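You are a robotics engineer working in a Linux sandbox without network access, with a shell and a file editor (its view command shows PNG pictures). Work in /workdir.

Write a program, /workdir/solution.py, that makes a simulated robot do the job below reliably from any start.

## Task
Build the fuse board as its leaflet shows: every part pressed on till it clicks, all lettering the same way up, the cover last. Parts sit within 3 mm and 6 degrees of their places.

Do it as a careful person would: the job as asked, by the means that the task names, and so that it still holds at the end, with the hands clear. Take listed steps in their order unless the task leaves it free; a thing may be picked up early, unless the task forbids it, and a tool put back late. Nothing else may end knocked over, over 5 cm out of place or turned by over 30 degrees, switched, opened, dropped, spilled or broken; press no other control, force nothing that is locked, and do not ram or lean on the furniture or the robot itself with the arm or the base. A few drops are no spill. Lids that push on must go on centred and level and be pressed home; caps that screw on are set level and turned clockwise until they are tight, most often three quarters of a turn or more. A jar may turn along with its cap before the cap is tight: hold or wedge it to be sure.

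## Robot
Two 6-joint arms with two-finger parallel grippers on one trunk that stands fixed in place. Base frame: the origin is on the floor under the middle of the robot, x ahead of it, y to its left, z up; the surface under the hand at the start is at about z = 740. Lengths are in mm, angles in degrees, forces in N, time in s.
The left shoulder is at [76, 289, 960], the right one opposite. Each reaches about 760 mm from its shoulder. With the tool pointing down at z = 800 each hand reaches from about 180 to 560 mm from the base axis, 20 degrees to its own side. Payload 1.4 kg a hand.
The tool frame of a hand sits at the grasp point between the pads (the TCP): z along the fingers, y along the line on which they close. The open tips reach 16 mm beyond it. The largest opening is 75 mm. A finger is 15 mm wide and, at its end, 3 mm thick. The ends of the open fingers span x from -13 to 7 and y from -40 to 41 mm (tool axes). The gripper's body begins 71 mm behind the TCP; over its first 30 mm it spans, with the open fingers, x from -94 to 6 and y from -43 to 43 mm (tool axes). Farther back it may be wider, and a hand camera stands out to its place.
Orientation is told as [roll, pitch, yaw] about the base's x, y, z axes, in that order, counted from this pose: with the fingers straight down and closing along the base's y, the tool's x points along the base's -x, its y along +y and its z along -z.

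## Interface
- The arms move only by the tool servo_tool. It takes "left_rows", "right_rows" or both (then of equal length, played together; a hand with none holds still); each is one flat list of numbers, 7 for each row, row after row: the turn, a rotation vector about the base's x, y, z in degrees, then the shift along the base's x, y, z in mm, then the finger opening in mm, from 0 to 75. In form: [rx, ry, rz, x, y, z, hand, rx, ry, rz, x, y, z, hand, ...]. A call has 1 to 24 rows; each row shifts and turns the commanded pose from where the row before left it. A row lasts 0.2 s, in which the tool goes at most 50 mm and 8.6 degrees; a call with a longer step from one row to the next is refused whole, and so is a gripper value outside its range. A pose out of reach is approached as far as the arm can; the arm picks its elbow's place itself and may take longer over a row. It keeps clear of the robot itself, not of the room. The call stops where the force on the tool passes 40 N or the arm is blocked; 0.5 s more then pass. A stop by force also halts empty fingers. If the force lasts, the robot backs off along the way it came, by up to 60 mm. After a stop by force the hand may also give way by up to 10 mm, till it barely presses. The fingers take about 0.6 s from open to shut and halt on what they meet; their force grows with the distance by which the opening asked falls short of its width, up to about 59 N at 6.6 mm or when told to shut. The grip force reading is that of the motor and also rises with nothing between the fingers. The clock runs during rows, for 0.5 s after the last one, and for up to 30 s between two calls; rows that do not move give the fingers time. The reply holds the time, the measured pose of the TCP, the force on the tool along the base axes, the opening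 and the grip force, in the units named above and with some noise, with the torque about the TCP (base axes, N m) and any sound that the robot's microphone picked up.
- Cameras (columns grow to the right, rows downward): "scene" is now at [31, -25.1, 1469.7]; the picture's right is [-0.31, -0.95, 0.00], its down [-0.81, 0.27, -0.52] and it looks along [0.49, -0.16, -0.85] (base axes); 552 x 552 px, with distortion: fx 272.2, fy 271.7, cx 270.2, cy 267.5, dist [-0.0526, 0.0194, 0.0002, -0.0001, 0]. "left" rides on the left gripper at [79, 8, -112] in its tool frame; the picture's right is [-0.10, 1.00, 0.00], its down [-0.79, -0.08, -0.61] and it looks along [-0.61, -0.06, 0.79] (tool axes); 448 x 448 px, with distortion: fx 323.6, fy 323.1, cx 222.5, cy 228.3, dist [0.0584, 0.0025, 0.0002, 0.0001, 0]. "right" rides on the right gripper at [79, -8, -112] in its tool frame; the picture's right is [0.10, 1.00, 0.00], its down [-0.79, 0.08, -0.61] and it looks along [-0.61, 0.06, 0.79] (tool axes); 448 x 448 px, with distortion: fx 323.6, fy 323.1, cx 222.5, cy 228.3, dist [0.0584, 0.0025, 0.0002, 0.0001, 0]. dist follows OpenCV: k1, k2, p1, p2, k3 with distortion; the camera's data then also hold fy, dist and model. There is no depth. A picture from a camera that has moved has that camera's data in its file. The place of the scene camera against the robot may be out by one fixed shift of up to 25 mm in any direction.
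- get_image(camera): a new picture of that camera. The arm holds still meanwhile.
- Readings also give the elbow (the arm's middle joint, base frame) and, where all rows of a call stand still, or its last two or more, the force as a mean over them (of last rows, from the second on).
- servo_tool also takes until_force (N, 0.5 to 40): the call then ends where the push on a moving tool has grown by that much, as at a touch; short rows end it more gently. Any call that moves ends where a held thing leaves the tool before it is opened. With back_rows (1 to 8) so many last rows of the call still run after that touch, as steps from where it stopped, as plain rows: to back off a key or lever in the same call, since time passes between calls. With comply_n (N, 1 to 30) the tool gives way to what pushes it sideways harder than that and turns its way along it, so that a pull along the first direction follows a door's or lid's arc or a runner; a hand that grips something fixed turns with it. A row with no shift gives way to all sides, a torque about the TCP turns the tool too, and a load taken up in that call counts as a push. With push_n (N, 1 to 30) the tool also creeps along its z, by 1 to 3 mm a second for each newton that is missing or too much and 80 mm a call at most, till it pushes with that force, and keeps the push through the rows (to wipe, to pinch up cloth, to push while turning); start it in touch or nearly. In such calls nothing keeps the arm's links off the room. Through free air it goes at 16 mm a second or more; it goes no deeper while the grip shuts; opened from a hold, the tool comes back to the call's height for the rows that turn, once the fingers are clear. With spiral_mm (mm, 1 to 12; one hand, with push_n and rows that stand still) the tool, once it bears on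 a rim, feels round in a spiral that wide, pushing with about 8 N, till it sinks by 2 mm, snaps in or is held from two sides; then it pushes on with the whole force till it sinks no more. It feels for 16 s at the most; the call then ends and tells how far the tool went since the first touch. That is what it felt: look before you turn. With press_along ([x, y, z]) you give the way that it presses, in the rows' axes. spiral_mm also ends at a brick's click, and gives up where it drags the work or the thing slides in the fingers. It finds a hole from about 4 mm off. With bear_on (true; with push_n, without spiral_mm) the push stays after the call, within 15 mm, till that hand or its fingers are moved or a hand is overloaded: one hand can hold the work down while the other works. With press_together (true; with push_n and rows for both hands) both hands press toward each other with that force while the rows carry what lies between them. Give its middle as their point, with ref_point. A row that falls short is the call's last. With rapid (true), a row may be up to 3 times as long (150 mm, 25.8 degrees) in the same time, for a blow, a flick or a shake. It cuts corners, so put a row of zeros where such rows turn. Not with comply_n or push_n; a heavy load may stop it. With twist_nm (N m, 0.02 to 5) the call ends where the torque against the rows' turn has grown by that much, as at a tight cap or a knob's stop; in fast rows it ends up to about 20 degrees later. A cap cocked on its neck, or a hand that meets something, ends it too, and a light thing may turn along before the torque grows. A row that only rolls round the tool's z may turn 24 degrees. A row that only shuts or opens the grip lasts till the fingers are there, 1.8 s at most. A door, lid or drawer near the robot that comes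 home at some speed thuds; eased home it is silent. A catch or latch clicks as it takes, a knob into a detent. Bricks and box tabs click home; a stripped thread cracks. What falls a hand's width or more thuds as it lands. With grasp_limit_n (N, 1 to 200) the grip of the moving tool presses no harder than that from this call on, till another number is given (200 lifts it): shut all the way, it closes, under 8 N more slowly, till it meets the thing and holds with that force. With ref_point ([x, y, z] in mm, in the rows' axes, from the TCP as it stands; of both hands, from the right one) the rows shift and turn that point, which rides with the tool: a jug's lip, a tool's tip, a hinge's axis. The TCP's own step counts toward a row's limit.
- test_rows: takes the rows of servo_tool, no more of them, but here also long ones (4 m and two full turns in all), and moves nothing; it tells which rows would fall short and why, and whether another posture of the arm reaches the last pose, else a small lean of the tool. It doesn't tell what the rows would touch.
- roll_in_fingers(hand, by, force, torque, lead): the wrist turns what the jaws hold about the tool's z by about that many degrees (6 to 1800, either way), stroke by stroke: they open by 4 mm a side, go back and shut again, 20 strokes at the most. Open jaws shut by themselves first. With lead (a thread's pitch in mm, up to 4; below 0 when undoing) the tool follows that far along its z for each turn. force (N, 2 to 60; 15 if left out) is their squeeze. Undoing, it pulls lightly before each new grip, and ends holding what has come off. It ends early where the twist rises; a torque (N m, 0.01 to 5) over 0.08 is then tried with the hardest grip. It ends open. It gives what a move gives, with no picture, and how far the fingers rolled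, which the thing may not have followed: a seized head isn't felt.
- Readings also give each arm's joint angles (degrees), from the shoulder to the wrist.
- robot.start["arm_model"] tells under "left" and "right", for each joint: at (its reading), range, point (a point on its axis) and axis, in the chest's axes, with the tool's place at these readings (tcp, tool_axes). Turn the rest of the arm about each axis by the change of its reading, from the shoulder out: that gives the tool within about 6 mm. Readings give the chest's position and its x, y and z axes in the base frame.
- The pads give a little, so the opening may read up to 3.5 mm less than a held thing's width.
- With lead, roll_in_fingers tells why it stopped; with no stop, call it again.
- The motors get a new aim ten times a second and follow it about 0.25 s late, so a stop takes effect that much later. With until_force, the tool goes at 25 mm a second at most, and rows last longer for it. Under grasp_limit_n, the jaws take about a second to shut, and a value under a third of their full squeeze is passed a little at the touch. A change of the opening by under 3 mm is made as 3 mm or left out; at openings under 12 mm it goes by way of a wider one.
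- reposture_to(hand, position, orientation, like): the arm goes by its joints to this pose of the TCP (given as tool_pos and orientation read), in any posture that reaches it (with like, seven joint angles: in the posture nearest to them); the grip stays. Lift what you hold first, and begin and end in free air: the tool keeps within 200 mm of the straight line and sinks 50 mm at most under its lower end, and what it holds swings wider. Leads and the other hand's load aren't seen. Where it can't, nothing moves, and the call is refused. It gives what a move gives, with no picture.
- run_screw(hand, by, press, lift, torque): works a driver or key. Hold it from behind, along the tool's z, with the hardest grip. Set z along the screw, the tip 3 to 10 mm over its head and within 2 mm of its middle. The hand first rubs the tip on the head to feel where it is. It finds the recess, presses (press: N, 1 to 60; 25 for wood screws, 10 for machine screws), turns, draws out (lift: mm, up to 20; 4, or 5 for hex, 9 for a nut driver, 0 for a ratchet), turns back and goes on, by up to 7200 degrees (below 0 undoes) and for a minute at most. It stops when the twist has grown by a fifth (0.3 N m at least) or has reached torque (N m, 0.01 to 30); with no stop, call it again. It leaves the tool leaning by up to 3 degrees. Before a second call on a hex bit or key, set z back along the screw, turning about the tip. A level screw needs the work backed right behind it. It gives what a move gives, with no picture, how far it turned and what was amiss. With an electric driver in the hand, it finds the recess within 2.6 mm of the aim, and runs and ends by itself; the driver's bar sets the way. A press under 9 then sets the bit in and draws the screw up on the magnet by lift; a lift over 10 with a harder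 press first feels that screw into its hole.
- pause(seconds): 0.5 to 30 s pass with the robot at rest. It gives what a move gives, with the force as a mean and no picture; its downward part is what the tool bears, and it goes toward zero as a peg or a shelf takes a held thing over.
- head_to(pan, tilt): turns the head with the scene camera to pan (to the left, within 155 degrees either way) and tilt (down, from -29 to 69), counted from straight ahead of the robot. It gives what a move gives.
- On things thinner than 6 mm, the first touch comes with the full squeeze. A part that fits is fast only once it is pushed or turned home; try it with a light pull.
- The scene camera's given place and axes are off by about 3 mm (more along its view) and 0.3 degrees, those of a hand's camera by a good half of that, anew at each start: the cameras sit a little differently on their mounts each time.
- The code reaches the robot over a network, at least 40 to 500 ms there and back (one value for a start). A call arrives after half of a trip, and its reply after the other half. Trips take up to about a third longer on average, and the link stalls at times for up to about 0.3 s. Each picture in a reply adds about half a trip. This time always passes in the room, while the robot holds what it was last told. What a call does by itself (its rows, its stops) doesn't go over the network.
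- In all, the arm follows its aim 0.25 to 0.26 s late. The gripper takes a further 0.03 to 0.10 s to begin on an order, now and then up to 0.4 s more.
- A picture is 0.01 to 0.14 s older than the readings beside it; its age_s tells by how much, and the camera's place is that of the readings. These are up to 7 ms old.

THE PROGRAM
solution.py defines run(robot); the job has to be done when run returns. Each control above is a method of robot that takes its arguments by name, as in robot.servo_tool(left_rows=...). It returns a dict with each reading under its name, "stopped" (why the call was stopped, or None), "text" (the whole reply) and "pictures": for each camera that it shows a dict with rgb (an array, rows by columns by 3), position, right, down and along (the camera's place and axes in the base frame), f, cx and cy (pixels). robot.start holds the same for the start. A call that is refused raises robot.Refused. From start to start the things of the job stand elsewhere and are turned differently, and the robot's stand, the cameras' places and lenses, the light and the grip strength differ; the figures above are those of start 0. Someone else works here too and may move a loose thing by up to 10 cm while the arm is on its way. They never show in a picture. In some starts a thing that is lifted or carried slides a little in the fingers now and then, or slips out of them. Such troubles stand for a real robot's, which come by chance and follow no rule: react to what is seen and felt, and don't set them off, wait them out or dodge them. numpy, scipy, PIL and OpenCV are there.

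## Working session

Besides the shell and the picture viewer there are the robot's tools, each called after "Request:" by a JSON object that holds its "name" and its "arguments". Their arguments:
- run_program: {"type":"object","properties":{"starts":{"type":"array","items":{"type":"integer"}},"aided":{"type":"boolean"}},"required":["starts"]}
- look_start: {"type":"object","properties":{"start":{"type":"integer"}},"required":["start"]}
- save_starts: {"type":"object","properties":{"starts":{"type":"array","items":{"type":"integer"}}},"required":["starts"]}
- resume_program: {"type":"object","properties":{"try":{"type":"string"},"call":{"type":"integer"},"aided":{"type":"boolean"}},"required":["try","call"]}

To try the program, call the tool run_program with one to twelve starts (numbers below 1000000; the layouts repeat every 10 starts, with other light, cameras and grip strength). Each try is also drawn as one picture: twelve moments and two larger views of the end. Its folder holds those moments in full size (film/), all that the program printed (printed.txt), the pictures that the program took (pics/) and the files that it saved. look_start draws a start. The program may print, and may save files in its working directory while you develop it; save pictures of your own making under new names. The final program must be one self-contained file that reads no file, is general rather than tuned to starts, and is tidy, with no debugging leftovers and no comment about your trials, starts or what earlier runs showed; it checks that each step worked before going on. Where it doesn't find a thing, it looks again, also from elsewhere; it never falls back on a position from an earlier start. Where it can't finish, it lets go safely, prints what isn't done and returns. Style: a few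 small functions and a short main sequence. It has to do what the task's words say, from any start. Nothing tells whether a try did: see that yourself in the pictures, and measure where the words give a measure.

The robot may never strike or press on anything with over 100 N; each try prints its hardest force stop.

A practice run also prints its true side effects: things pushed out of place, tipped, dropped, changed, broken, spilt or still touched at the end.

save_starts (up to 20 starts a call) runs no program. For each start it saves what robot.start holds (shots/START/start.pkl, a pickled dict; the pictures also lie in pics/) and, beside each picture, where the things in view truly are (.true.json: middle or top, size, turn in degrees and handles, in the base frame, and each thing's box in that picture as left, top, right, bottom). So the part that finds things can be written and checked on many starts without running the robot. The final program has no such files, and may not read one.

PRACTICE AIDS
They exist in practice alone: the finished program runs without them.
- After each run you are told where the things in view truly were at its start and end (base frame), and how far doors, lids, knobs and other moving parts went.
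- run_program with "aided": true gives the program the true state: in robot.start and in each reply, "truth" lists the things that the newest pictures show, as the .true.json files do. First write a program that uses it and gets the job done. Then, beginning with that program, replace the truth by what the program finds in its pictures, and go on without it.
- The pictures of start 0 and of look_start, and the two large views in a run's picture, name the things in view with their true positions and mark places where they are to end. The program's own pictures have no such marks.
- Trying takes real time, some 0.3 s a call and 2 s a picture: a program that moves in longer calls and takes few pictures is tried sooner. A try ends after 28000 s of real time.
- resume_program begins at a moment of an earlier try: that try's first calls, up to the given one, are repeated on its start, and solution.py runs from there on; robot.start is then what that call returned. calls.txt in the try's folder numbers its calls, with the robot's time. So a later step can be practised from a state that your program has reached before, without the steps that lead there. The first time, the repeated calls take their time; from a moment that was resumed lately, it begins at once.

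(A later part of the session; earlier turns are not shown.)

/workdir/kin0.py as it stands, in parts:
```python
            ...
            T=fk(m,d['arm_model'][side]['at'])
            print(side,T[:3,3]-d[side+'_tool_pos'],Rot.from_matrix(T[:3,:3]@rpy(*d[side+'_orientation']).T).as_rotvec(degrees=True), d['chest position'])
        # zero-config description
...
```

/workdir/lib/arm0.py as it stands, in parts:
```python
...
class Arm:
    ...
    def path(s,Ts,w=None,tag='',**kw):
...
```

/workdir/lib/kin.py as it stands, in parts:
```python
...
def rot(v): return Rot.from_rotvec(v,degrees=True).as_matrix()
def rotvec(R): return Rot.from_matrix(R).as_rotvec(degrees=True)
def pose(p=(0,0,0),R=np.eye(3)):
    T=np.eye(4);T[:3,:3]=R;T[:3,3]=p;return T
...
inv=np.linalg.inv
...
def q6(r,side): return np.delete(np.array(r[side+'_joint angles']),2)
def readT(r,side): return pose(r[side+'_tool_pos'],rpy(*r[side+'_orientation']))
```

View /workdir/m.png

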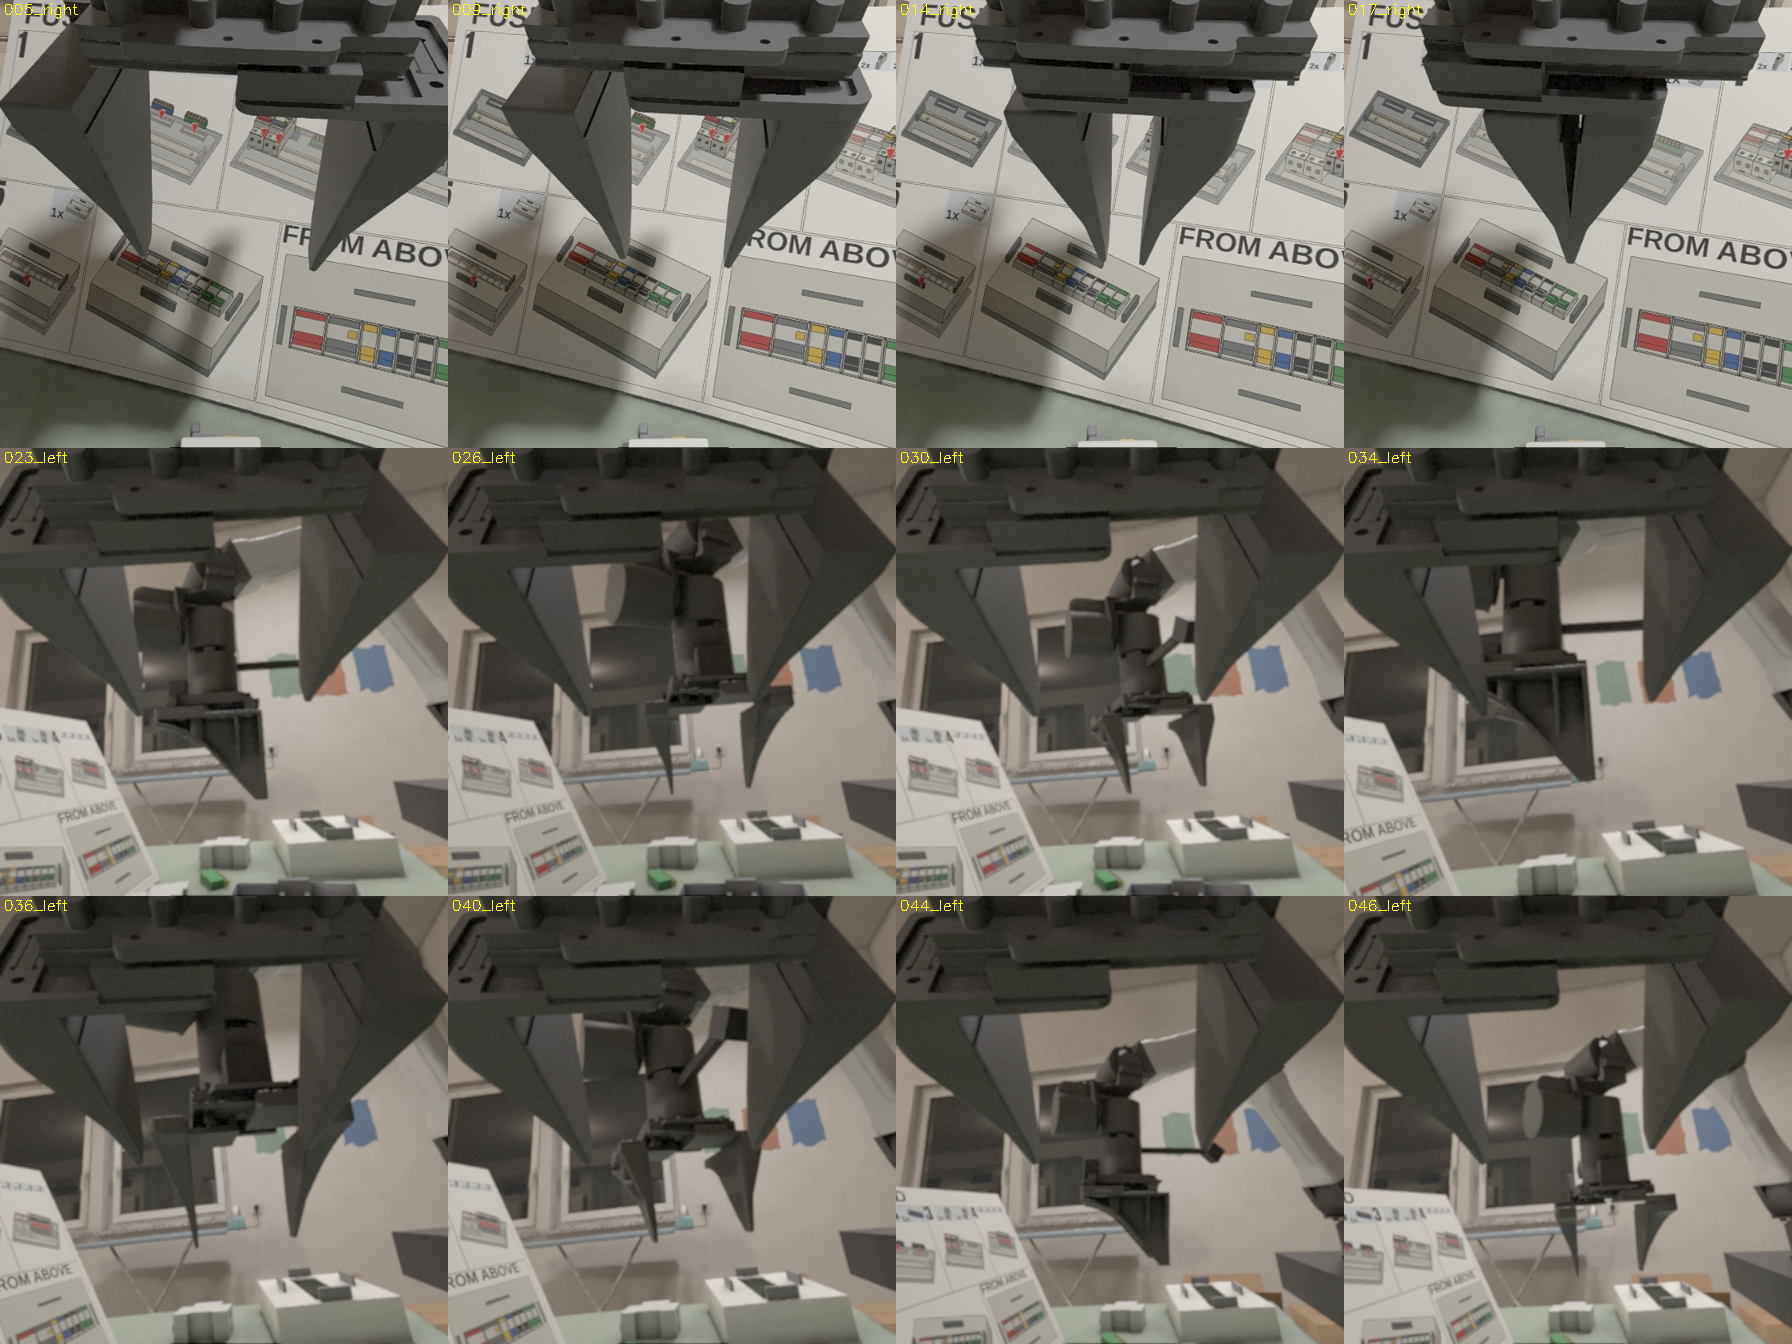

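```bash
cd /workdir && cat > lib/vis.py <<'EOF'
import numpy as np, cv2, itertools
from kin import *
TABLE=740.
# colours as (log brightness, greenness, warmth)
COL=dict(table=(-.5,.16,.03),white=(0,0,.02),back=(-.7,0,-.03),rail=(-.55,.05,.15),black=(-1.8,0,0),grey=(-1.,0,-.03),
         yellow=(-.7,.45,.9),blue=(-.8,0,-.5),green=(-.9,.6,-.05),red=(-1.,-.5,.6),brass=(-.5,.25,.6))
CW=np.array([1,3.,1.5],np.float32)
def put(T,P): return P@T[:3,:3].T+T[:3,3]
def unit(v): return v/np.maximum(np.linalg.norm(v,axis=-1,keepdims=True),1e-9)
class Shape:
    def __init__(s,boxes,step):
        s.lo=np.array([[min(b[0]),min(b[1]),min(b[2])] for b in boxes],float)
        s.hi=np.array([[max(b[0]),max(b[1]),max(b[2])] for b in boxes],float)
        s.col=np.array([COL[b[3]] for b in boxes])
        P=[];D=[];B=[];S=[]
        for i,(lo,hi) in enumerate(zip(s.lo,s.hi)):
            for a in range(3):
                if hi[a]-lo[a]<4:continue
                n=max(1,int((hi[a]-lo[a])/step))
                b,c=(a+1)%3,(a+2)%3
                for sb,sc in itertools.product((0,1),(0,1)):
                    if (sb==0 and hi[b]-lo[b]<.5) or (sc==0 and hi[c]-lo[c]<.5):continue
                    p=np.zeros((n,3));p[:,a]=lo[a]+1+(hi[a]-lo[a]-2)*(np.arange(n)+.5)/n
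                    p[:,b]=(lo,hi)[sb][b];p[:,c]=(lo,hi)[sc][c]
                    sd=np.zeros(3);sd[b]=2*sb-1;sd[c]=2*sc-1
                    P.append(p);D+=[np.eye(3)[a]]*n;B+=[i]*n;S+=[sd]*n
        P=np.vstack(P);D=np.array(D)
        keep=~((P[:,None]>s.lo+.3)&(P[:,None]<s.hi-.3)).all(2).any(1)
        s.P,s.D,s.B,s.S=P[keep],D[keep],np.array(B)[keep],np.array(S)[keep]
        s.mid=(s.lo.min(0)+s.hi.max(0))/2
    def cast(s,T,rays,shrink=0):
        """rays from the origin of the frame in which the shape has pose T"""
        o=-T[:3,:3].T@T[:3,3];d=rays@T[:3,:3];d=1/np.where(abs(d)<1e-9,1e-9,d)
        d=d.T.astype(np.float32)[:,:,None]
        a=(s.lo+shrink-o).T.astype(np.float32)[:,None]*d;b=(s.hi-shrink-o).T.astype(np.float32)[:,None]*d
        near=np.minimum(a,b);t=near.max(0)
        t[(t>np.maximum(a,b).min(0))|(t<0)]=np.inf
        k=t.argmin(1);i=np.arange(len(rays));ax=near[:,i,k].argmax(0)
        n=T[:3,:3].T[ax]*-np.sign(d[ax,i,0])[:,None]
        return t[i,k],s.col[k],n
def sym(a): return (-a,a)
def mirror(b,axis):
    c=list(b);c[axis]=(-b[axis][0],-b[axis][1]);return [b,tuple(c)]
def back_boxes(p):
    return [(sym(109),sym(81),(0,p['floor']),'back'),
      *mirror(((p['inx'],109),sym(81),(0,p['ledge']),'back'),0),*mirror((sym(109),(p['iny'],81),(0,p['ledge']),'back'),1),
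      *mirror(((p['lx0'],p['lx1']),sym(p['ly1']),(p['ledge'],p['lip']),'back'),0),*mirror((sym(p['lx1']),(p['ly0'],p['ly1']),(p['ledge'],p['lip']),'back'),1),
      *mirror(((p['sx0'],p['sx1']),sym(p['sy']),(p['floor'],24),'back'),0),
      (sym(p['sx0']),sym(p['ry0']),(p['floor'],p['rz0']),'rail'),
      *mirror((sym(p['sx0']),(p['ry0'],p['ry1']),(p['floor'],p['rz']),'rail'),1),
      (sym(p['tx']),(p['ty0'],p['ty1']),(p['floor'],p['floor']+.2),'white'),
      *[b for x in (-p['hx'],p['hx']) for b in [
        ((x-p['hl']-p['ht'],x+p['hl']+p['ht']),(p['hy']+k*p['hw'],p['hy']+k*(p['hw']+p['ht'])),(p['floor'],p['hz']),'back') for k in(-1,1)]+[
        ((x+k*p['hl'],x+k*(p['hl']+p['ht'])),(p['hy']-p['hw']-p['ht'],p['hy']+p['hw']+p['ht']),(p['floor'],p['hz']),'back') for k in(-1,1)]]]
BACK=dict(floor=3,inx=103,iny=75,ledge=10,lx0=103,lx1=106,ly0=75,ly1=78,lip=16,sx0=91,sx1=98,sy=22,ry0=12.5,ry1=17.5,rz0=4,rz=10.5,tx=90,ty0=-64,ty1=-46,hx=45,hl=28.5,hw=6.5,ht=2,hy=58,hz=7)
def module_boxes(p,w,col,band):
    x=w/2
    return [(sym(x),sym(41),(p['foot'],p['sh']),'white'),*mirror((sym(x),(p['gap'],41),(0,p['foot']),'white'),1),
      (sym(x-p['ni']),sym(p['ny']),(p['sh'],p['top']),'white'),
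      (sym(x-p['bi']),(p['by0'],p['by1']),(p['top'],p['bz']),col),(sym(x-p['li']),(p['ly0'],p['ly1']),(p['bz'],76),col),
      (sym(x-p['si']),(p['sy0'],p['sy1']),(p['top'],p['top']+.2),band)]
MOD=dict(foot=6,sh=44,gap=18,ni=.3,ny=22.5,top=66,bi=2,by0=-17,by1=-3,bz=68,li=3,ly0=-18,ly1=-12,si=1.5,sy0=14,sy1=21)
def bar_boxes(p,col):
    return [(sym(28),sym(6),(0,p['h']),col),(sym(p['x']),sym(p['y']),(p['h'],p['top']),'brass')]
BAR=dict(h=18,x=26,y=4,top=26)
def cover_boxes(p):
    return [*mirror((sym(109),(p['wy'],81),(p['h']-p['t'],p['h']),'white'),1),*mirror(((p['wx'],109),sym(81),(p['h']-p['t'],p['h']),'white'),0),
      *mirror((sym(109),(78.5,81),(0,p['h']),'white'),1),*mirror(((106.5,109),sym(81),(0,p['h']),'white'),0),
      *mirror((sym(p['rx']),(p['ry0'],p['ry1']),(p['h'],63),'grey'),1),*mirror(((p['ex0'],p['ex1']),sym(p['ey']),(p['h'],63),'grey'),0)]
COVER=dict(h=51,t=2.5,wy=24,wx=92,rx=25,ry0=50,ry1=55,ex0=100,ex1=105,ey=22)
FINGER=np.array([[(x,y,z) for z,xs,ys in part for x in xs for y in ys] for part in (
   [(17,(-6,6),(0,3)),(-8,(-22,6),(0,7))],[(-8,(-22,6),(0,7)),(-66,(-62,6),(1,30))])],float)
class View:
    def __init__(s,pic,tool=None,width=75):
        s.K=np.array([[pic['f'],0,pic['cx']],[0,pic.get('fy',pic['f']),pic['cy']],[0,0,1]])
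        h,w=pic['rgb'].shape[:2];s.size=np.array([w,h])
        mx,my=cv2.initUndistortRectifyMap(s.K,np.array(pic.get('dist',np.zeros(5)),float),None,s.K,(w,h),cv2.CV_32F)
        s.rgb=cv2.remap(np.ascontiguousarray(pic['rgb']),mx,my,cv2.INTER_CUBIC,borderMode=cv2.BORDER_REPLICATE)
        s.free=((mx>3)&(mx<w-4)&(my>3)&(my<h-4)).astype(np.uint8)
        u,_,vt=np.linalg.svd(np.column_stack([pic['right'],pic['down'],pic['along']]))
        s.T=pose(pic['position'],u@vt);s.tool=tool
        if tool is not None:
            s.free[325:]=0
            for k,part in itertools.product((-1,1),FINGER):
                uv=s.pix(put(inv(s.T)@tool,(part+(0,width/2,0))*(1,k,1)))
                cv2.fillConvexPoly(s.free,cv2.convexHull(np.int32(uv.round())),0)
        s.free=cv2.erode(s.free,np.ones((7,7),np.uint8))
        r,g,b=cv2.split(np.log(s.rgb.astype(np.float32)+10))
        s.F=cv2.merge([.3*r+.5*g+.2*b,g-(r+b)/2,(r-b)/2]);s.cache={}
    def pix(s,C): return C[...,:2]/C[...,2:]*s.K[[0,1],[0,1]]+s.K[:2,2]
    def rays(s,uv): return unit(np.concatenate([(uv-s.K[:2,2])/s.K[[0,1],[0,1]],np.ones(uv.shape[:-1]+(1,))],-1))
    def seen(s,uv):
        i=np.clip(uv.round(),0,s.size-1).astype(int);return s.free[i[...,1],i[...,0]]>0
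    def grad(s,blur):
        if blur not in s.cache:
            F=np.dstack([cv2.GaussianBlur(s.F[...,0],(0,0),blur),cv2.GaussianBlur(s.F[...,1:],(0,0),max(blur,1.2))])*CW
            s.cache[blur]=[cv2.Sobel(F,-1,*d,scale=max(blur,1)/8)*s.free[...,None] for d in((1,0),(0,1))]
        return s.cache[blur]
    def edges(s,shape,T,others=(),most=600,ground=True):
        """visible edge points of shape at T (base frame)"""
        W=inv(s.T);A=W@T;up=W[:3,2]
        C=put(A,shape.P);uv=s.pix(C)
        i=np.flatnonzero((C[:,2]>30)&s.seen(uv))
        dist=np.linalg.norm(C[i],axis=1)
        things=[(shape,A)]+[(o,W@U) for o,U in others]
        for o,U in things:
            ok=o.cast(U,unit(C[i]),.05)[0]>dist-.6;i=i[ok];dist=dist[ok]
        d=unit(s.pix(C[i]+shape.D[i]@A[:3,:3].T)-uv[i]);n=np.column_stack([-d[:,1],d[:,0]])
        rays=s.rays(np.vstack([uv[i]+.3*n,uv[i]-.3*n]))
        t=np.full(len(rays),np.inf);col=np.tile(COL['table'],(len(rays),1));nz=np.ones(len(rays));nrm=np.zeros((len(rays),3))
        for o,U in things:
            t1,c1,n1=o.cast(U,rays);k=t1<t
            t[k]=t1[k];col[k]=c1[k];nrm[k]=n1[k];nz[k]=n1[k]@up
        lit=col+np.outer(-.6*(1-np.clip(nz,0,1)),(1,0,0))
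        m=len(i);step=(lit[:m]-lit[m:])*CW;hit=np.isfinite(t)
        outline=hit[:m]!=hit[m:]
        bend=(np.abs(nrm[:m]-nrm[m:]).sum(1)>.5)|(np.abs(np.minimum(t[:m],1e4)-np.minimum(t[m:],1e4))>4)
        sure=(abs(step[:,0])>.45)&~outline
        if not ground: step[outline]=0
        step[:,0]=np.where(sure,step[:,0],np.where(outline,.4,.3*bend+abs(step[:,0])))
        w=np.linalg.norm(step,axis=1)
        k=np.flatnonzero((w>.15)&(hit[:m]|hit[m:]))
        if len(k)>most:k=k[np.linspace(0,len(k)-1,most).astype(int)]
        return dict(i=i[k],P=shape.P[i[k]],n=n[k],step=unit(step[k]).astype(np.float32),sure=sure[k],w=np.minimum(w[k],.6)/.6)
    def answer(s,E,uv,blur,soft=.035):
        """how well the picture's gradient at uv (points, tries, 2) agrees with the edges E"""
        uv=uv.astype(np.float32)
        gx,gy=(cv2.remap(g,uv,None,cv2.INTER_LINEAR) for g in s.grad(blur))
        n=E['n'].astype(np.float32)
        g=gx*n[:,0,None,None]+gy*n[:,1,None,None]
        g[~E['sure'],:,0]=abs(g[~E['sure'],:,0])
        raw=np.einsum('ijk,ik->ij',g,E['step'])
        return raw/np.sqrt(np.einsum('ijk,ijk->ij',gx,gx)+np.einsum('ijk,ijk->ij',gy,gy)+soft**2),raw
    def project(s,T,P): return s.pix(put(inv(s.T)@T,P))
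def nudge(T,x,about):
    R=rot(x[3:]);return pose(about-R@about+x[:3],R)@T
def measure(v,E,T,reach,blur):
    uv=v.project(T,E['P']);t=np.arange(-reach,reach+.01,.5)
    a,raw=v.answer(E,uv[:,None]+t[:,None]*E['n'][:,None],blur)
    peak=(raw[:,1:-1]>=raw[:,:-2])&(raw[:,1:-1]>raw[:,2:])
    val=np.where(peak,(a*np.clip(raw/.08,0,2)**.3)[:,1:-1]*np.exp(-.5*(t[1:-1]/reach)**2),0)
    k=val.argmax(1)+1;i=np.arange(len(k))
    l,c,r=raw[i,k-1],raw[i,k],raw[i,k+1]
    off=t[k]+.25*np.clip((l-r)/np.minimum(l-2*c+r,-1e-6),-1,1)
    return uv+off[:,None]*E['n'],np.where(val.max(1)>.25,np.clip(a[i,k],0,1)**2,0)*E['w']
def refine(v,shape,T,prior,sigma,others=(),stages=((5,1.5),(3,1.),(2,.7),(2,.7)),ground=True):
    c=put(prior,shape.mid);info=np.eye(6)
    for reach,blur in stages:
        E=v.edges(shape,T,others,ground=ground)
        if len(E['P'])<12:return T,0.,None
        goal,w=measure(v,E,T,reach,blur)
        for _ in range(4):
            res=lambda U:((v.project(U,E['P'])-goal)*E['n']).sum(1)
            r=res(T);m=put(T,shape.mid)
            J=np.column_stack([(res(nudge(T,e*.01,m))-r)/.01 for e in np.eye(6)])
            W=w/(1+(r/(.25*reach))**2)**2*min(1,80/len(r))*2
            d=np.r_[m-c,rotvec(T[:3,:3]@prior[:3,:3].T)]
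            info=J.T@(J*W[:,None])+np.diag(1/np.square(sigma))
            T=nudge(T,-np.linalg.solve(info,J.T@(W*r)+d/np.square(sigma)),m)
    a=v.answer(E,v.project(T,E['P'])[:,None],1.)[0][:,0]
    return T,float(a@E['w']/(E['w'].sum()+5)),np.linalg.inv(info)
def sweep(v,shape,T,span,others=(),turns=(-4,0,4),scales=(.96,1,1.04),keep=3,ground=True):
    """poses near T, found by sliding the outline over the picture"""
    out=[];c=put(T,shape.mid);eye=v.T[:3,3]
    g=np.arange(-span,span+1,2.);grid=np.stack(np.meshgrid(g,g),-1).reshape(-1,2)
    E=v.edges(shape,T,others,most=160,ground=ground)
    if len(E['P'])<12:return []
    for turn,k in itertools.product(turns,scales):
        U=nudge(T,np.r_[(c-eye)*(k-1),0,0,turn],c)
        sc=E['w']@v.answer(E,v.project(U,E['P'])[:,None]+grid,1.5)[0]/E['w'].sum()
        img=sc.reshape(len(g),-1).astype(np.float32)
        tops=np.flatnonzero((img>=cv2.dilate(img,np.ones((5,5)))).ravel())
        for j in tops[np.argsort(-sc[tops])[:2]]:
            uv=v.project(U,shape.mid);a,b=v.rays(np.array([uv,uv+grid[j]]))@v.T[:3,:3].T
            out.append((sc[j],grid[j],nudge(U,np.r_[0,0,0,np.degrees(np.cross(a,b))],eye)))
    out.sort(key=lambda o:-o[0]);best=[]
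    for o in out:
        if all(np.abs(o[1]-b[1]).max()>3 for b in best):best.append(o)
    return [b[2] for b in best[:keep]]
def fit(v,shape,T,span=36,sigma=(20,20,12,4,4,8),others=(),ground=True,**kw):
    res=[refine(v,shape,U,T,sigma,others,ground=ground) for U in sweep(v,shape,T,span,others,ground=ground,**kw)]
    return max(res,key=lambda r:r[1],default=(T,0.,None))
EOF
cat > lib/dbg.py <<'EOF'
from vis import *
import pickle
np.set_printoptions(precision=2,suppress=True,linewidth=170)
def views(run,tag=None):
    L=pickle.load(open(f'runs/{run}/log.pkl','rb'));out=[]
    for e in L:
        if 'pic' in e and (tag is None or e['tag']==tag):
            if e['cam']=='scene':v=View(e['pic'])
            else:v=View(e['pic'],readT(e['r'],e['cam']),e['r'][e['cam']+'_width'])
            v.e=e;out.append(v)
    return out
def draw(v,items,k=2,crop=False,mask=True,text=''):
    im=(255*(v.rgb[...,::-1]/255.)**.75).astype(np.uint8)
    im=cv2.resize(im,None,fx=k,fy=k,interpolation=cv2.INTER_CUBIC)
    if mask:
        cs,_=cv2.findContours(cv2.resize(v.free,None,fx=k,fy=k,interpolation=cv2.INTER_NEAREST),cv2.RETR_LIST,cv2.CHAIN_APPROX_NONE);cv2.drawContours(im,cs,-1,(255,128,0),1)
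    pts=[]
    for it in items:
        sh,T=it[:2];E=v.edges(sh,T,most=3000)
        uv=(v.project(T,E['P'])+.5)*k-.5;pts.append(uv)
        for p,su in zip(uv,E['sure']):cv2.circle(im,tuple(np.int32(p*16)),10,it[2] if len(it)>2 else (0,0,255) if su else (255,0,255),-1,cv2.LINE_AA,4)
    if crop:
        p=np.vstack(pts);c=(p.min(0)+p.max(0))/2 if len(p) else v.size*k/2
        im=cv2.getRectSubPix(im,(crop,crop) if np.isscalar(crop) else crop,(float(int(c[0])),float(int(c[1]))))
    if v.tool is not None: im=im[::-1,::-1].copy()
    cv2.putText(im,text,(3,14),0,.5,(0,255,255),1)
    return im
def sheet(ims,cols,name='m.png'):
    H=max(i.shape[0] for i in ims);W=max(i.shape[1] for i in ims)
    ims=[cv2.copyMakeBorder(i,0,H-i.shape[0],0,W-i.shape[1],0) for i in ims]
    while len(ims)%cols: ims.append(np.zeros_like(ims[0]))
    cv2.imwrite(name,np.vstack([np.hstack(ims[i:i+cols]) for i in range(0,len(ims),cols)]))
def flat(x,y,yaw): return pose((x,y,TABLE),rot((0,0,yaw)))
EOF
cat > t.py <<'EOF'
import sys,time;sys.path.insert(0,'lib')
from dbg import *
sh=Shape(back_boxes(BACK),4);T0=flat(369,-137,-93);ims=[]
for v in views('005_start4','back'):
    t=time.time();T,sc,cov=fit(v,sh,T0)
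    D=T0@inv(T)
    print(round(sc,2),(D@v.tool)[:3,3]-v.tool[:3,3],rotvec(D[:3,:3]),q6(v.e['r'],'right'),round(time.time()-t,2))
    ims.append(draw(v,[(sh,T)],2)[350:])
sheet([ims[i] for i in(1,5,7,9,11,12)],2)
EOF
python3 t.py
```

```text
0.64 [0.12 8.39 6.22] [ 0.81 -0.61  3.46] [ 23.5  14.6  86.9  79.   90.3 102.4] 0.41
0.62 [-1.51  6.77  6.14] [ 1.06 -1.    3.56] [ 21.   17.6 104.6  57.2  90.3 101.3] 0.47
0.69 [1.16 6.04 5.75] [ 0.79 -0.48  2.88] [24.1 18.8 81.9 78.2 90.3 55.7] 0.55
0.58 [-0.38  6.12  7.77] [ 1.51 -0.09  3.61] [22.5 24.9 94.8 59.7 90.3 53.1] 0.47
0.7 [2.09 3.58 3.79] [ 1.28 -0.32  3.09] [26.9 24.2 77.6 79.8 90.3  8.6] 0.51
0.68 [-1.57  2.76  4.61] [ 1.25 -0.97  3.42] [26.9 28.5 89.2 61.9 90.3  8.1] 0.44
0.62 [1.27 7.37 4.78] [ 0.38 -0.72  3.08] [ 29.8  22.   80.5  78.9  90.3 -38.9] 0.47
0.62 [1.96 3.39 4.99] [ 0.75 -0.47  3.41] [ 31.9  26.3  92.5  60.7  90.3 -38.6] 0.43
0.75 [3.7  4.56 4.78] [ 1.32 -0.38  3.22] [ 31.6  18.4  85.5  77.7  90.3 -87.2] 0.44
0.77 [3.36 5.25 4.31] [ 1.1  -0.29  3.31] [ 34.5  19.7 102.2  57.7  90.3 -85.9] 0.46
0.65 [-2.13  8.5   5.  ] [1.47 0.53 3.06] [ 37.6  24.9  99.9  60.5 107.7 108.1] 0.48
0.76 [-5.09  4.7   4.67] [-0.03 -0.75  3.89] [ 34.3   7.8 124.8  32.5 102.   33.4] 0.46
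0.63 [4.01 2.29 4.81] [ 1.12 -1.61  3.39] [ 18.   14.  115.7  43.1  72.1 -70.3] 0.42
```

View /workdir/m.png

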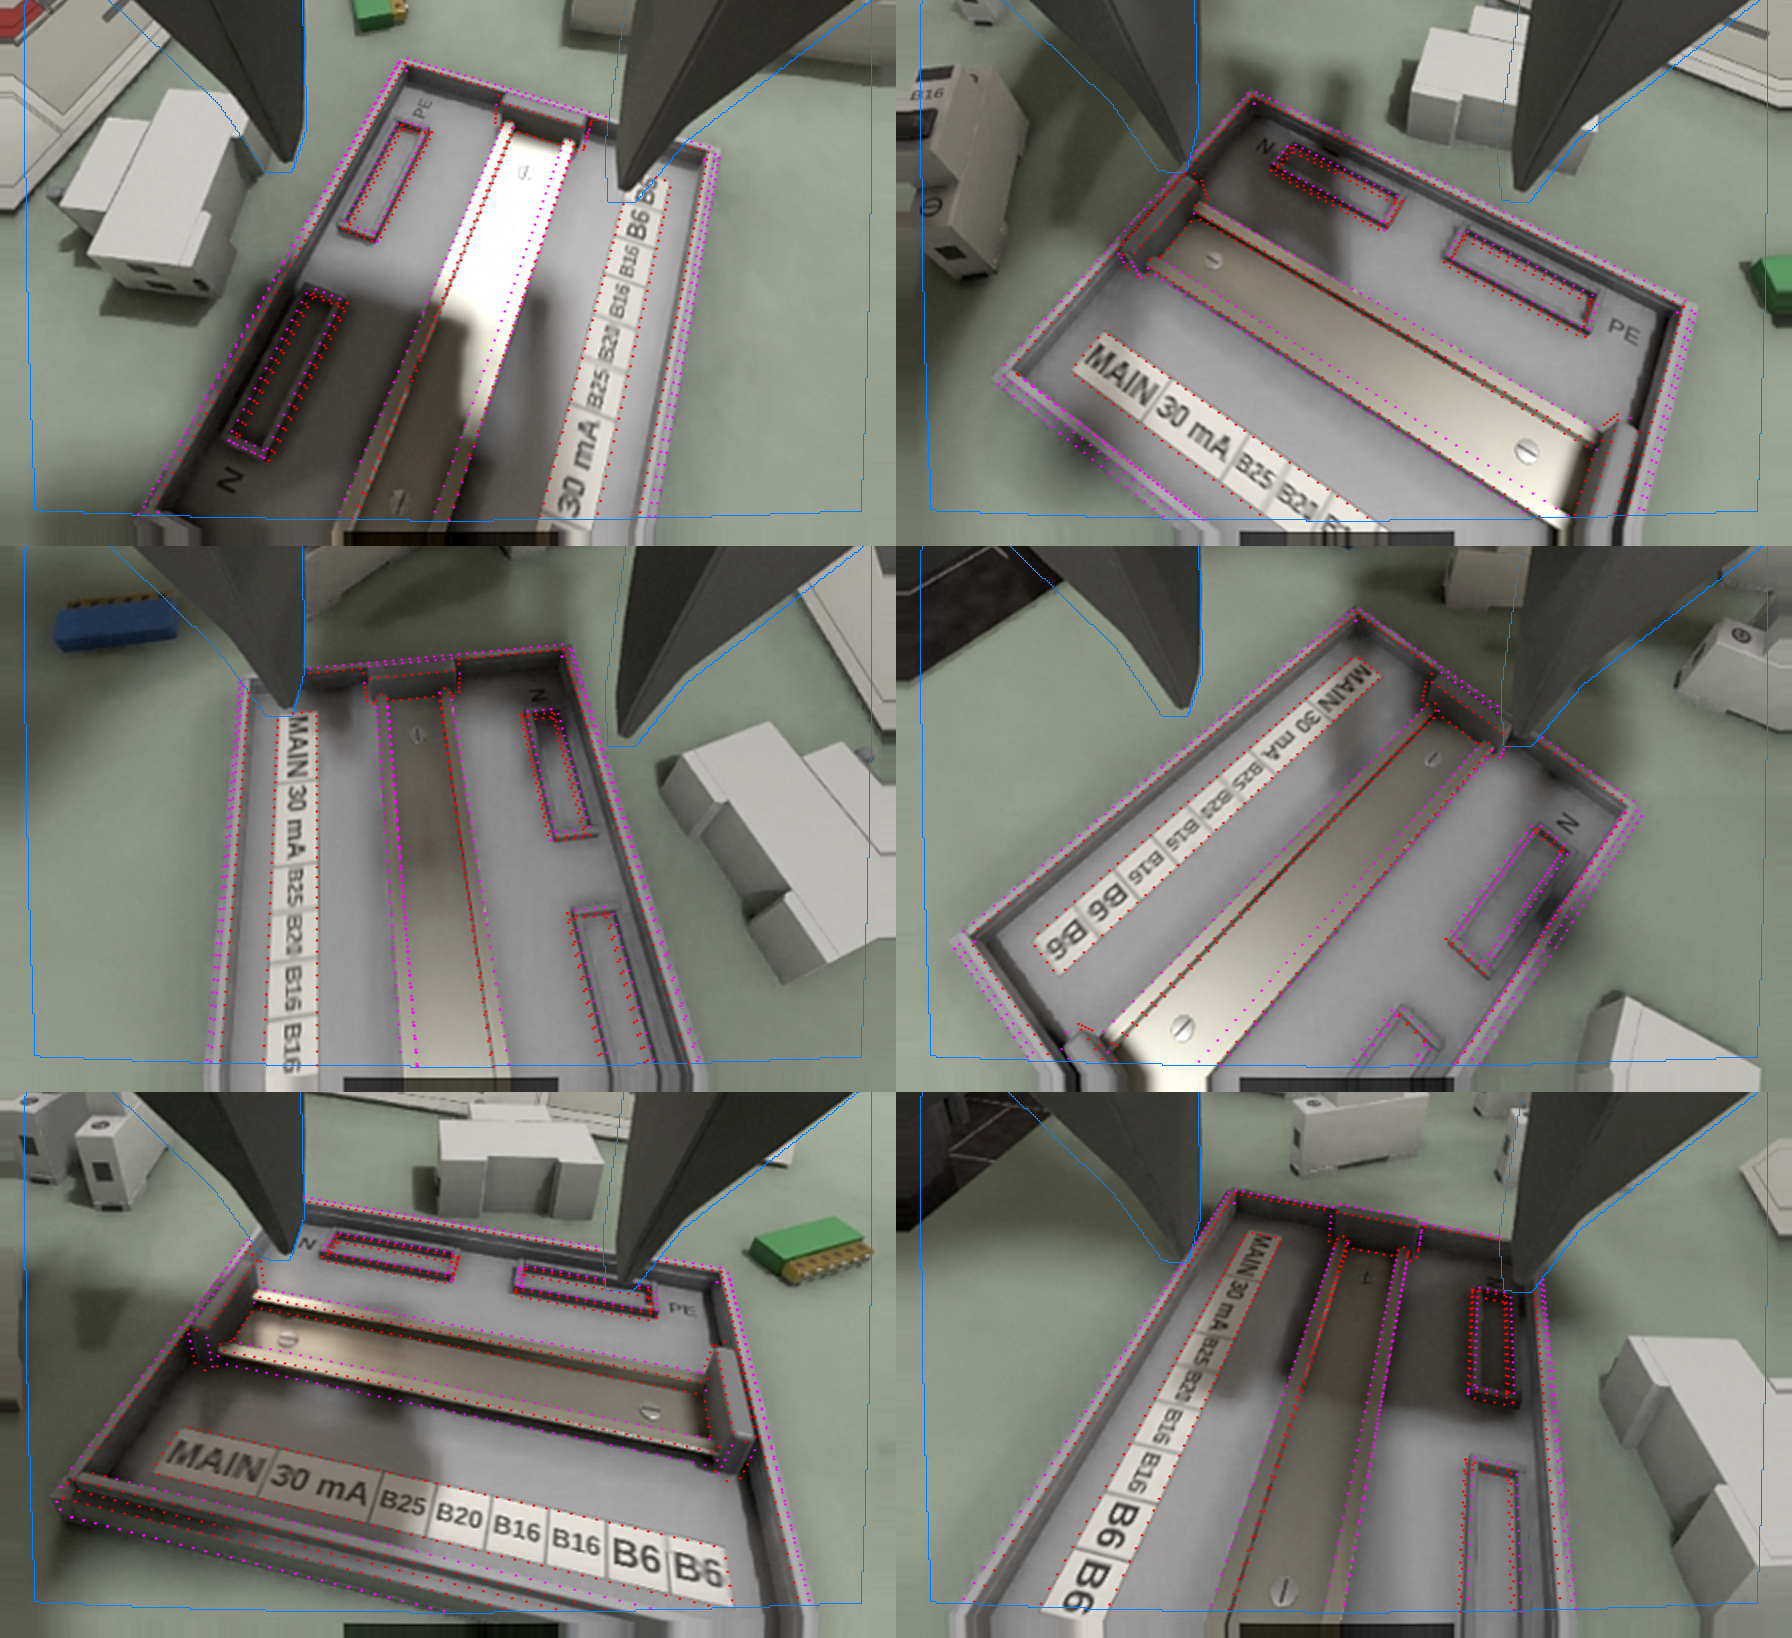

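```bash
cd /workdir && cat > lib/calib.py <<'EOF'
from dbg import *
def calibrate(make,p,obs,step,fixed=(),rounds=((4,1.2),(3,1),(3,1),(2,.7),(2,.7),(2,.7),(1.5,.6),(1.5,.6)),psig=3.):
    """obs: list of [view,T,args]"""
    p=dict(p);p0=dict(p);names=[k for k in p if k not in fixed];m=len(names)
    for reach,blur in rounds:
        H=np.eye(m)/psig**2;g=np.array([p[k]-p0[k] for k in names])/psig**2;rs=[]
        for o in obs:
            v,T,args=o[:3]
            sh=Shape(make(p,*args),step)
            T,sc,_=refine(v,sh,T,T,(20,20,20,8,8,8),stages=((reach,blur),));o[1]=T
            E=v.edges(sh,T,most=3000);goal,w=measure(v,E,T,reach,blur)
            res=lambda U,P:((v.project(U,P)-goal)*E['n']).sum(1)
            r=res(T,E['P']);c=put(T,sh.mid)
            Jp=np.column_stack([(res(nudge(T,e*.01,c),E['P'])-r)/.01 for e in np.eye(6)])
            Jq=[];B=sh.B[E['i']];S=sh.S[E['i']]
            for k in names:
                q=dict(p);q[k]+=.01;bx=make(q,*args)
                lo=np.array([[min(x) for x in b[:3]] for b in bx]);hi=np.array([[max(x) for x in b[:3]] for b in bx])
                dP=np.where(S>0,(hi-sh.hi)[B],np.where(S<0,(lo-sh.lo)[B],0))
                Jq.append((res(T,E['P']+dP)-r)/.01)
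            Jq=np.array(Jq).T;W=w/(1+(r/(.4*reach))**2)**2
            A=Jp.T@(Jp*W[:,None])+np.eye(6)*.01;Bm=Jp.T@(Jq*W[:,None])
            H+=Jq.T@(Jq*W[:,None])-Bm.T@np.linalg.solve(A,Bm);g+=Jq.T@(W*r)-Bm.T@np.linalg.solve(A,Jp.T@(W*r))
            rs.append((sc,np.sqrt((W*r*r).sum()/W.sum())))
        d=-np.linalg.solve(H,g)
        for k,x in zip(names,d):p[k]+=1.3*x
        print(np.mean(rs,0),np.abs(d).max())
    print({k:round(float(x),1) for k,x in p.items()});print(dict(zip(names,np.sqrt(np.diag(np.linalg.inv(H))).round(2).tolist())))
    return p
EOF
cat > t.py <<'EOF'
import sys,time;sys.path.insert(0,'lib')
from calib import *
p=dict(BACK,sx0=92,sx1=100,hy=60,hx=45,floor=4,ledge=9,lip=15,inx=101.5,iny=73.5,lx0=102,lx1=105,ly0=74,ly1=77)
sh=Shape(back_boxes(p),4);T0=flat(369,-137,-93);obs=[]
for v in views('005_start4','back'):
    T,sc,cov=fit(v,sh,T0);obs.append([v,T,()])
p=calibrate(back_boxes,p,obs,3)
p=calibrate(back_boxes,p,obs,3)
sh=Shape(back_boxes(p),3)
sheet([draw(obs[i][0],[(sh,obs[i][1])],4,mask=False)[850:1730] for i in(5,11)],1)
EOF
python3 t.py
```

```text
[0.54 0.74] 1.1566375490344365
[0.74 0.47] 1.248541479512307
[0.58 0.45] 0.3644773020427106
[0.6  0.32] 0.2580875587912582
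[0.6  0.31] 0.24650235722324235
[0.6  0.31] 0.20921631782856148
[0.59 0.24] 0.3813872278915796
[0.59 0.26] 0.30634627797444436
{'floor': 3.5, 'inx': 101.0, 'iny': 73.8, 'ledge': 11.8, 'lx0': 102.5, 'lx1': 104.7, 'ly0': 74.5, 'ly1': 77.1, 'lip': 16.9, 'sx0': 90.9, 'sx1': 100.7, 'sy': 19.6, 'ry0': 12.5, 'ry1': 17.5, 'rz0': 4.3, 'rz': 10.8, 'tx': 90.0, 'ty0': -62.9, 'ty1': -45.8, 'hx': 44.2, 'hl': 29.6, 'hw': 7.8, 'ht': 0.4, 'hy': 58.9, 'hz': 8.9}
{'floor': 0.16, 'inx': 0.08, 'iny': 0.06, 'ledge': 0.17, 'lx0': 0.07, 'lx1': 0.13, 'ly0': 0.05, 'ly1': 0.05, 'lip': 0.15, 'sx0': 0.08, 'sx1': 0.15, 'sy': 0.09, 'ry0': 0.04, 'ry1': 0.03, 'rz0': 0.18, 'rz': 0.16, 'tx': 0.24, 'ty0': 0.04, 'ty1': 0.04, 'hx': 0.09, 'hl': 0.09, 'hw': 0.05, 'ht': 0.07, 'hy': 0.06, 'hz': 0.18}
[0.59 0.58] 0.8155132541055676
[0.71 0.44] 0.6794045014908701
[0.73 0.38] 1.0772377191066624
[0.58 0.31] 0.30439957599104184
[0.58 0.29] 0.11234907695841002
[0.58 0.29] 0.22866389671532636
[0.59 0.24] 0.20384933860314197
[0.59 0.24] 0.06695729188550036
{'floor': 3.7, 'inx': 101.4, 'iny': 73.6, 'ledge': 12.7, 'lx0': 102.7, 'lx1': 102.7, 'ly0': 74.7, 'ly1': 77.3, 'lip': 17.2, 'sx0': 91.2, 'sx1': 100.1, 'sy': 19.6, 'ry0': 12.5, 'ry1': 17.6, 'rz0': 4.3, 'rz': 10.7, 'tx': 89.8, 'ty0': -62.9, 'ty1': -45.9, 'hx': 43.9, 'hl': 30.0, 'hw': 7.9, 'ht': 0.2, 'hy': 59.1, 'hz': 8.9}
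{'floor': 0.16, 'inx': 0.09, 'iny': 0.07, 'ledge': 0.17, 'lx0': 0.09, 'lx1': 0.08, 'ly0': 0.05, 'ly1': 0.05, 'lip': 0.16, 'sx0': 0.08, 'sx1': 0.18, 'sy': 0.1, 'ry0': 0.03, 'ry1': 0.03, 'rz0': 0.18, 'rz': 0.16, 'tx': 0.16, 'ty0': 0.04, 'ty1': 0.04, 'hx': 0.1, 'hl': 0.13, 'hw': 0.1, 'ht': 0.19, 'hy': 0.11, 'hz': 0.2}
```

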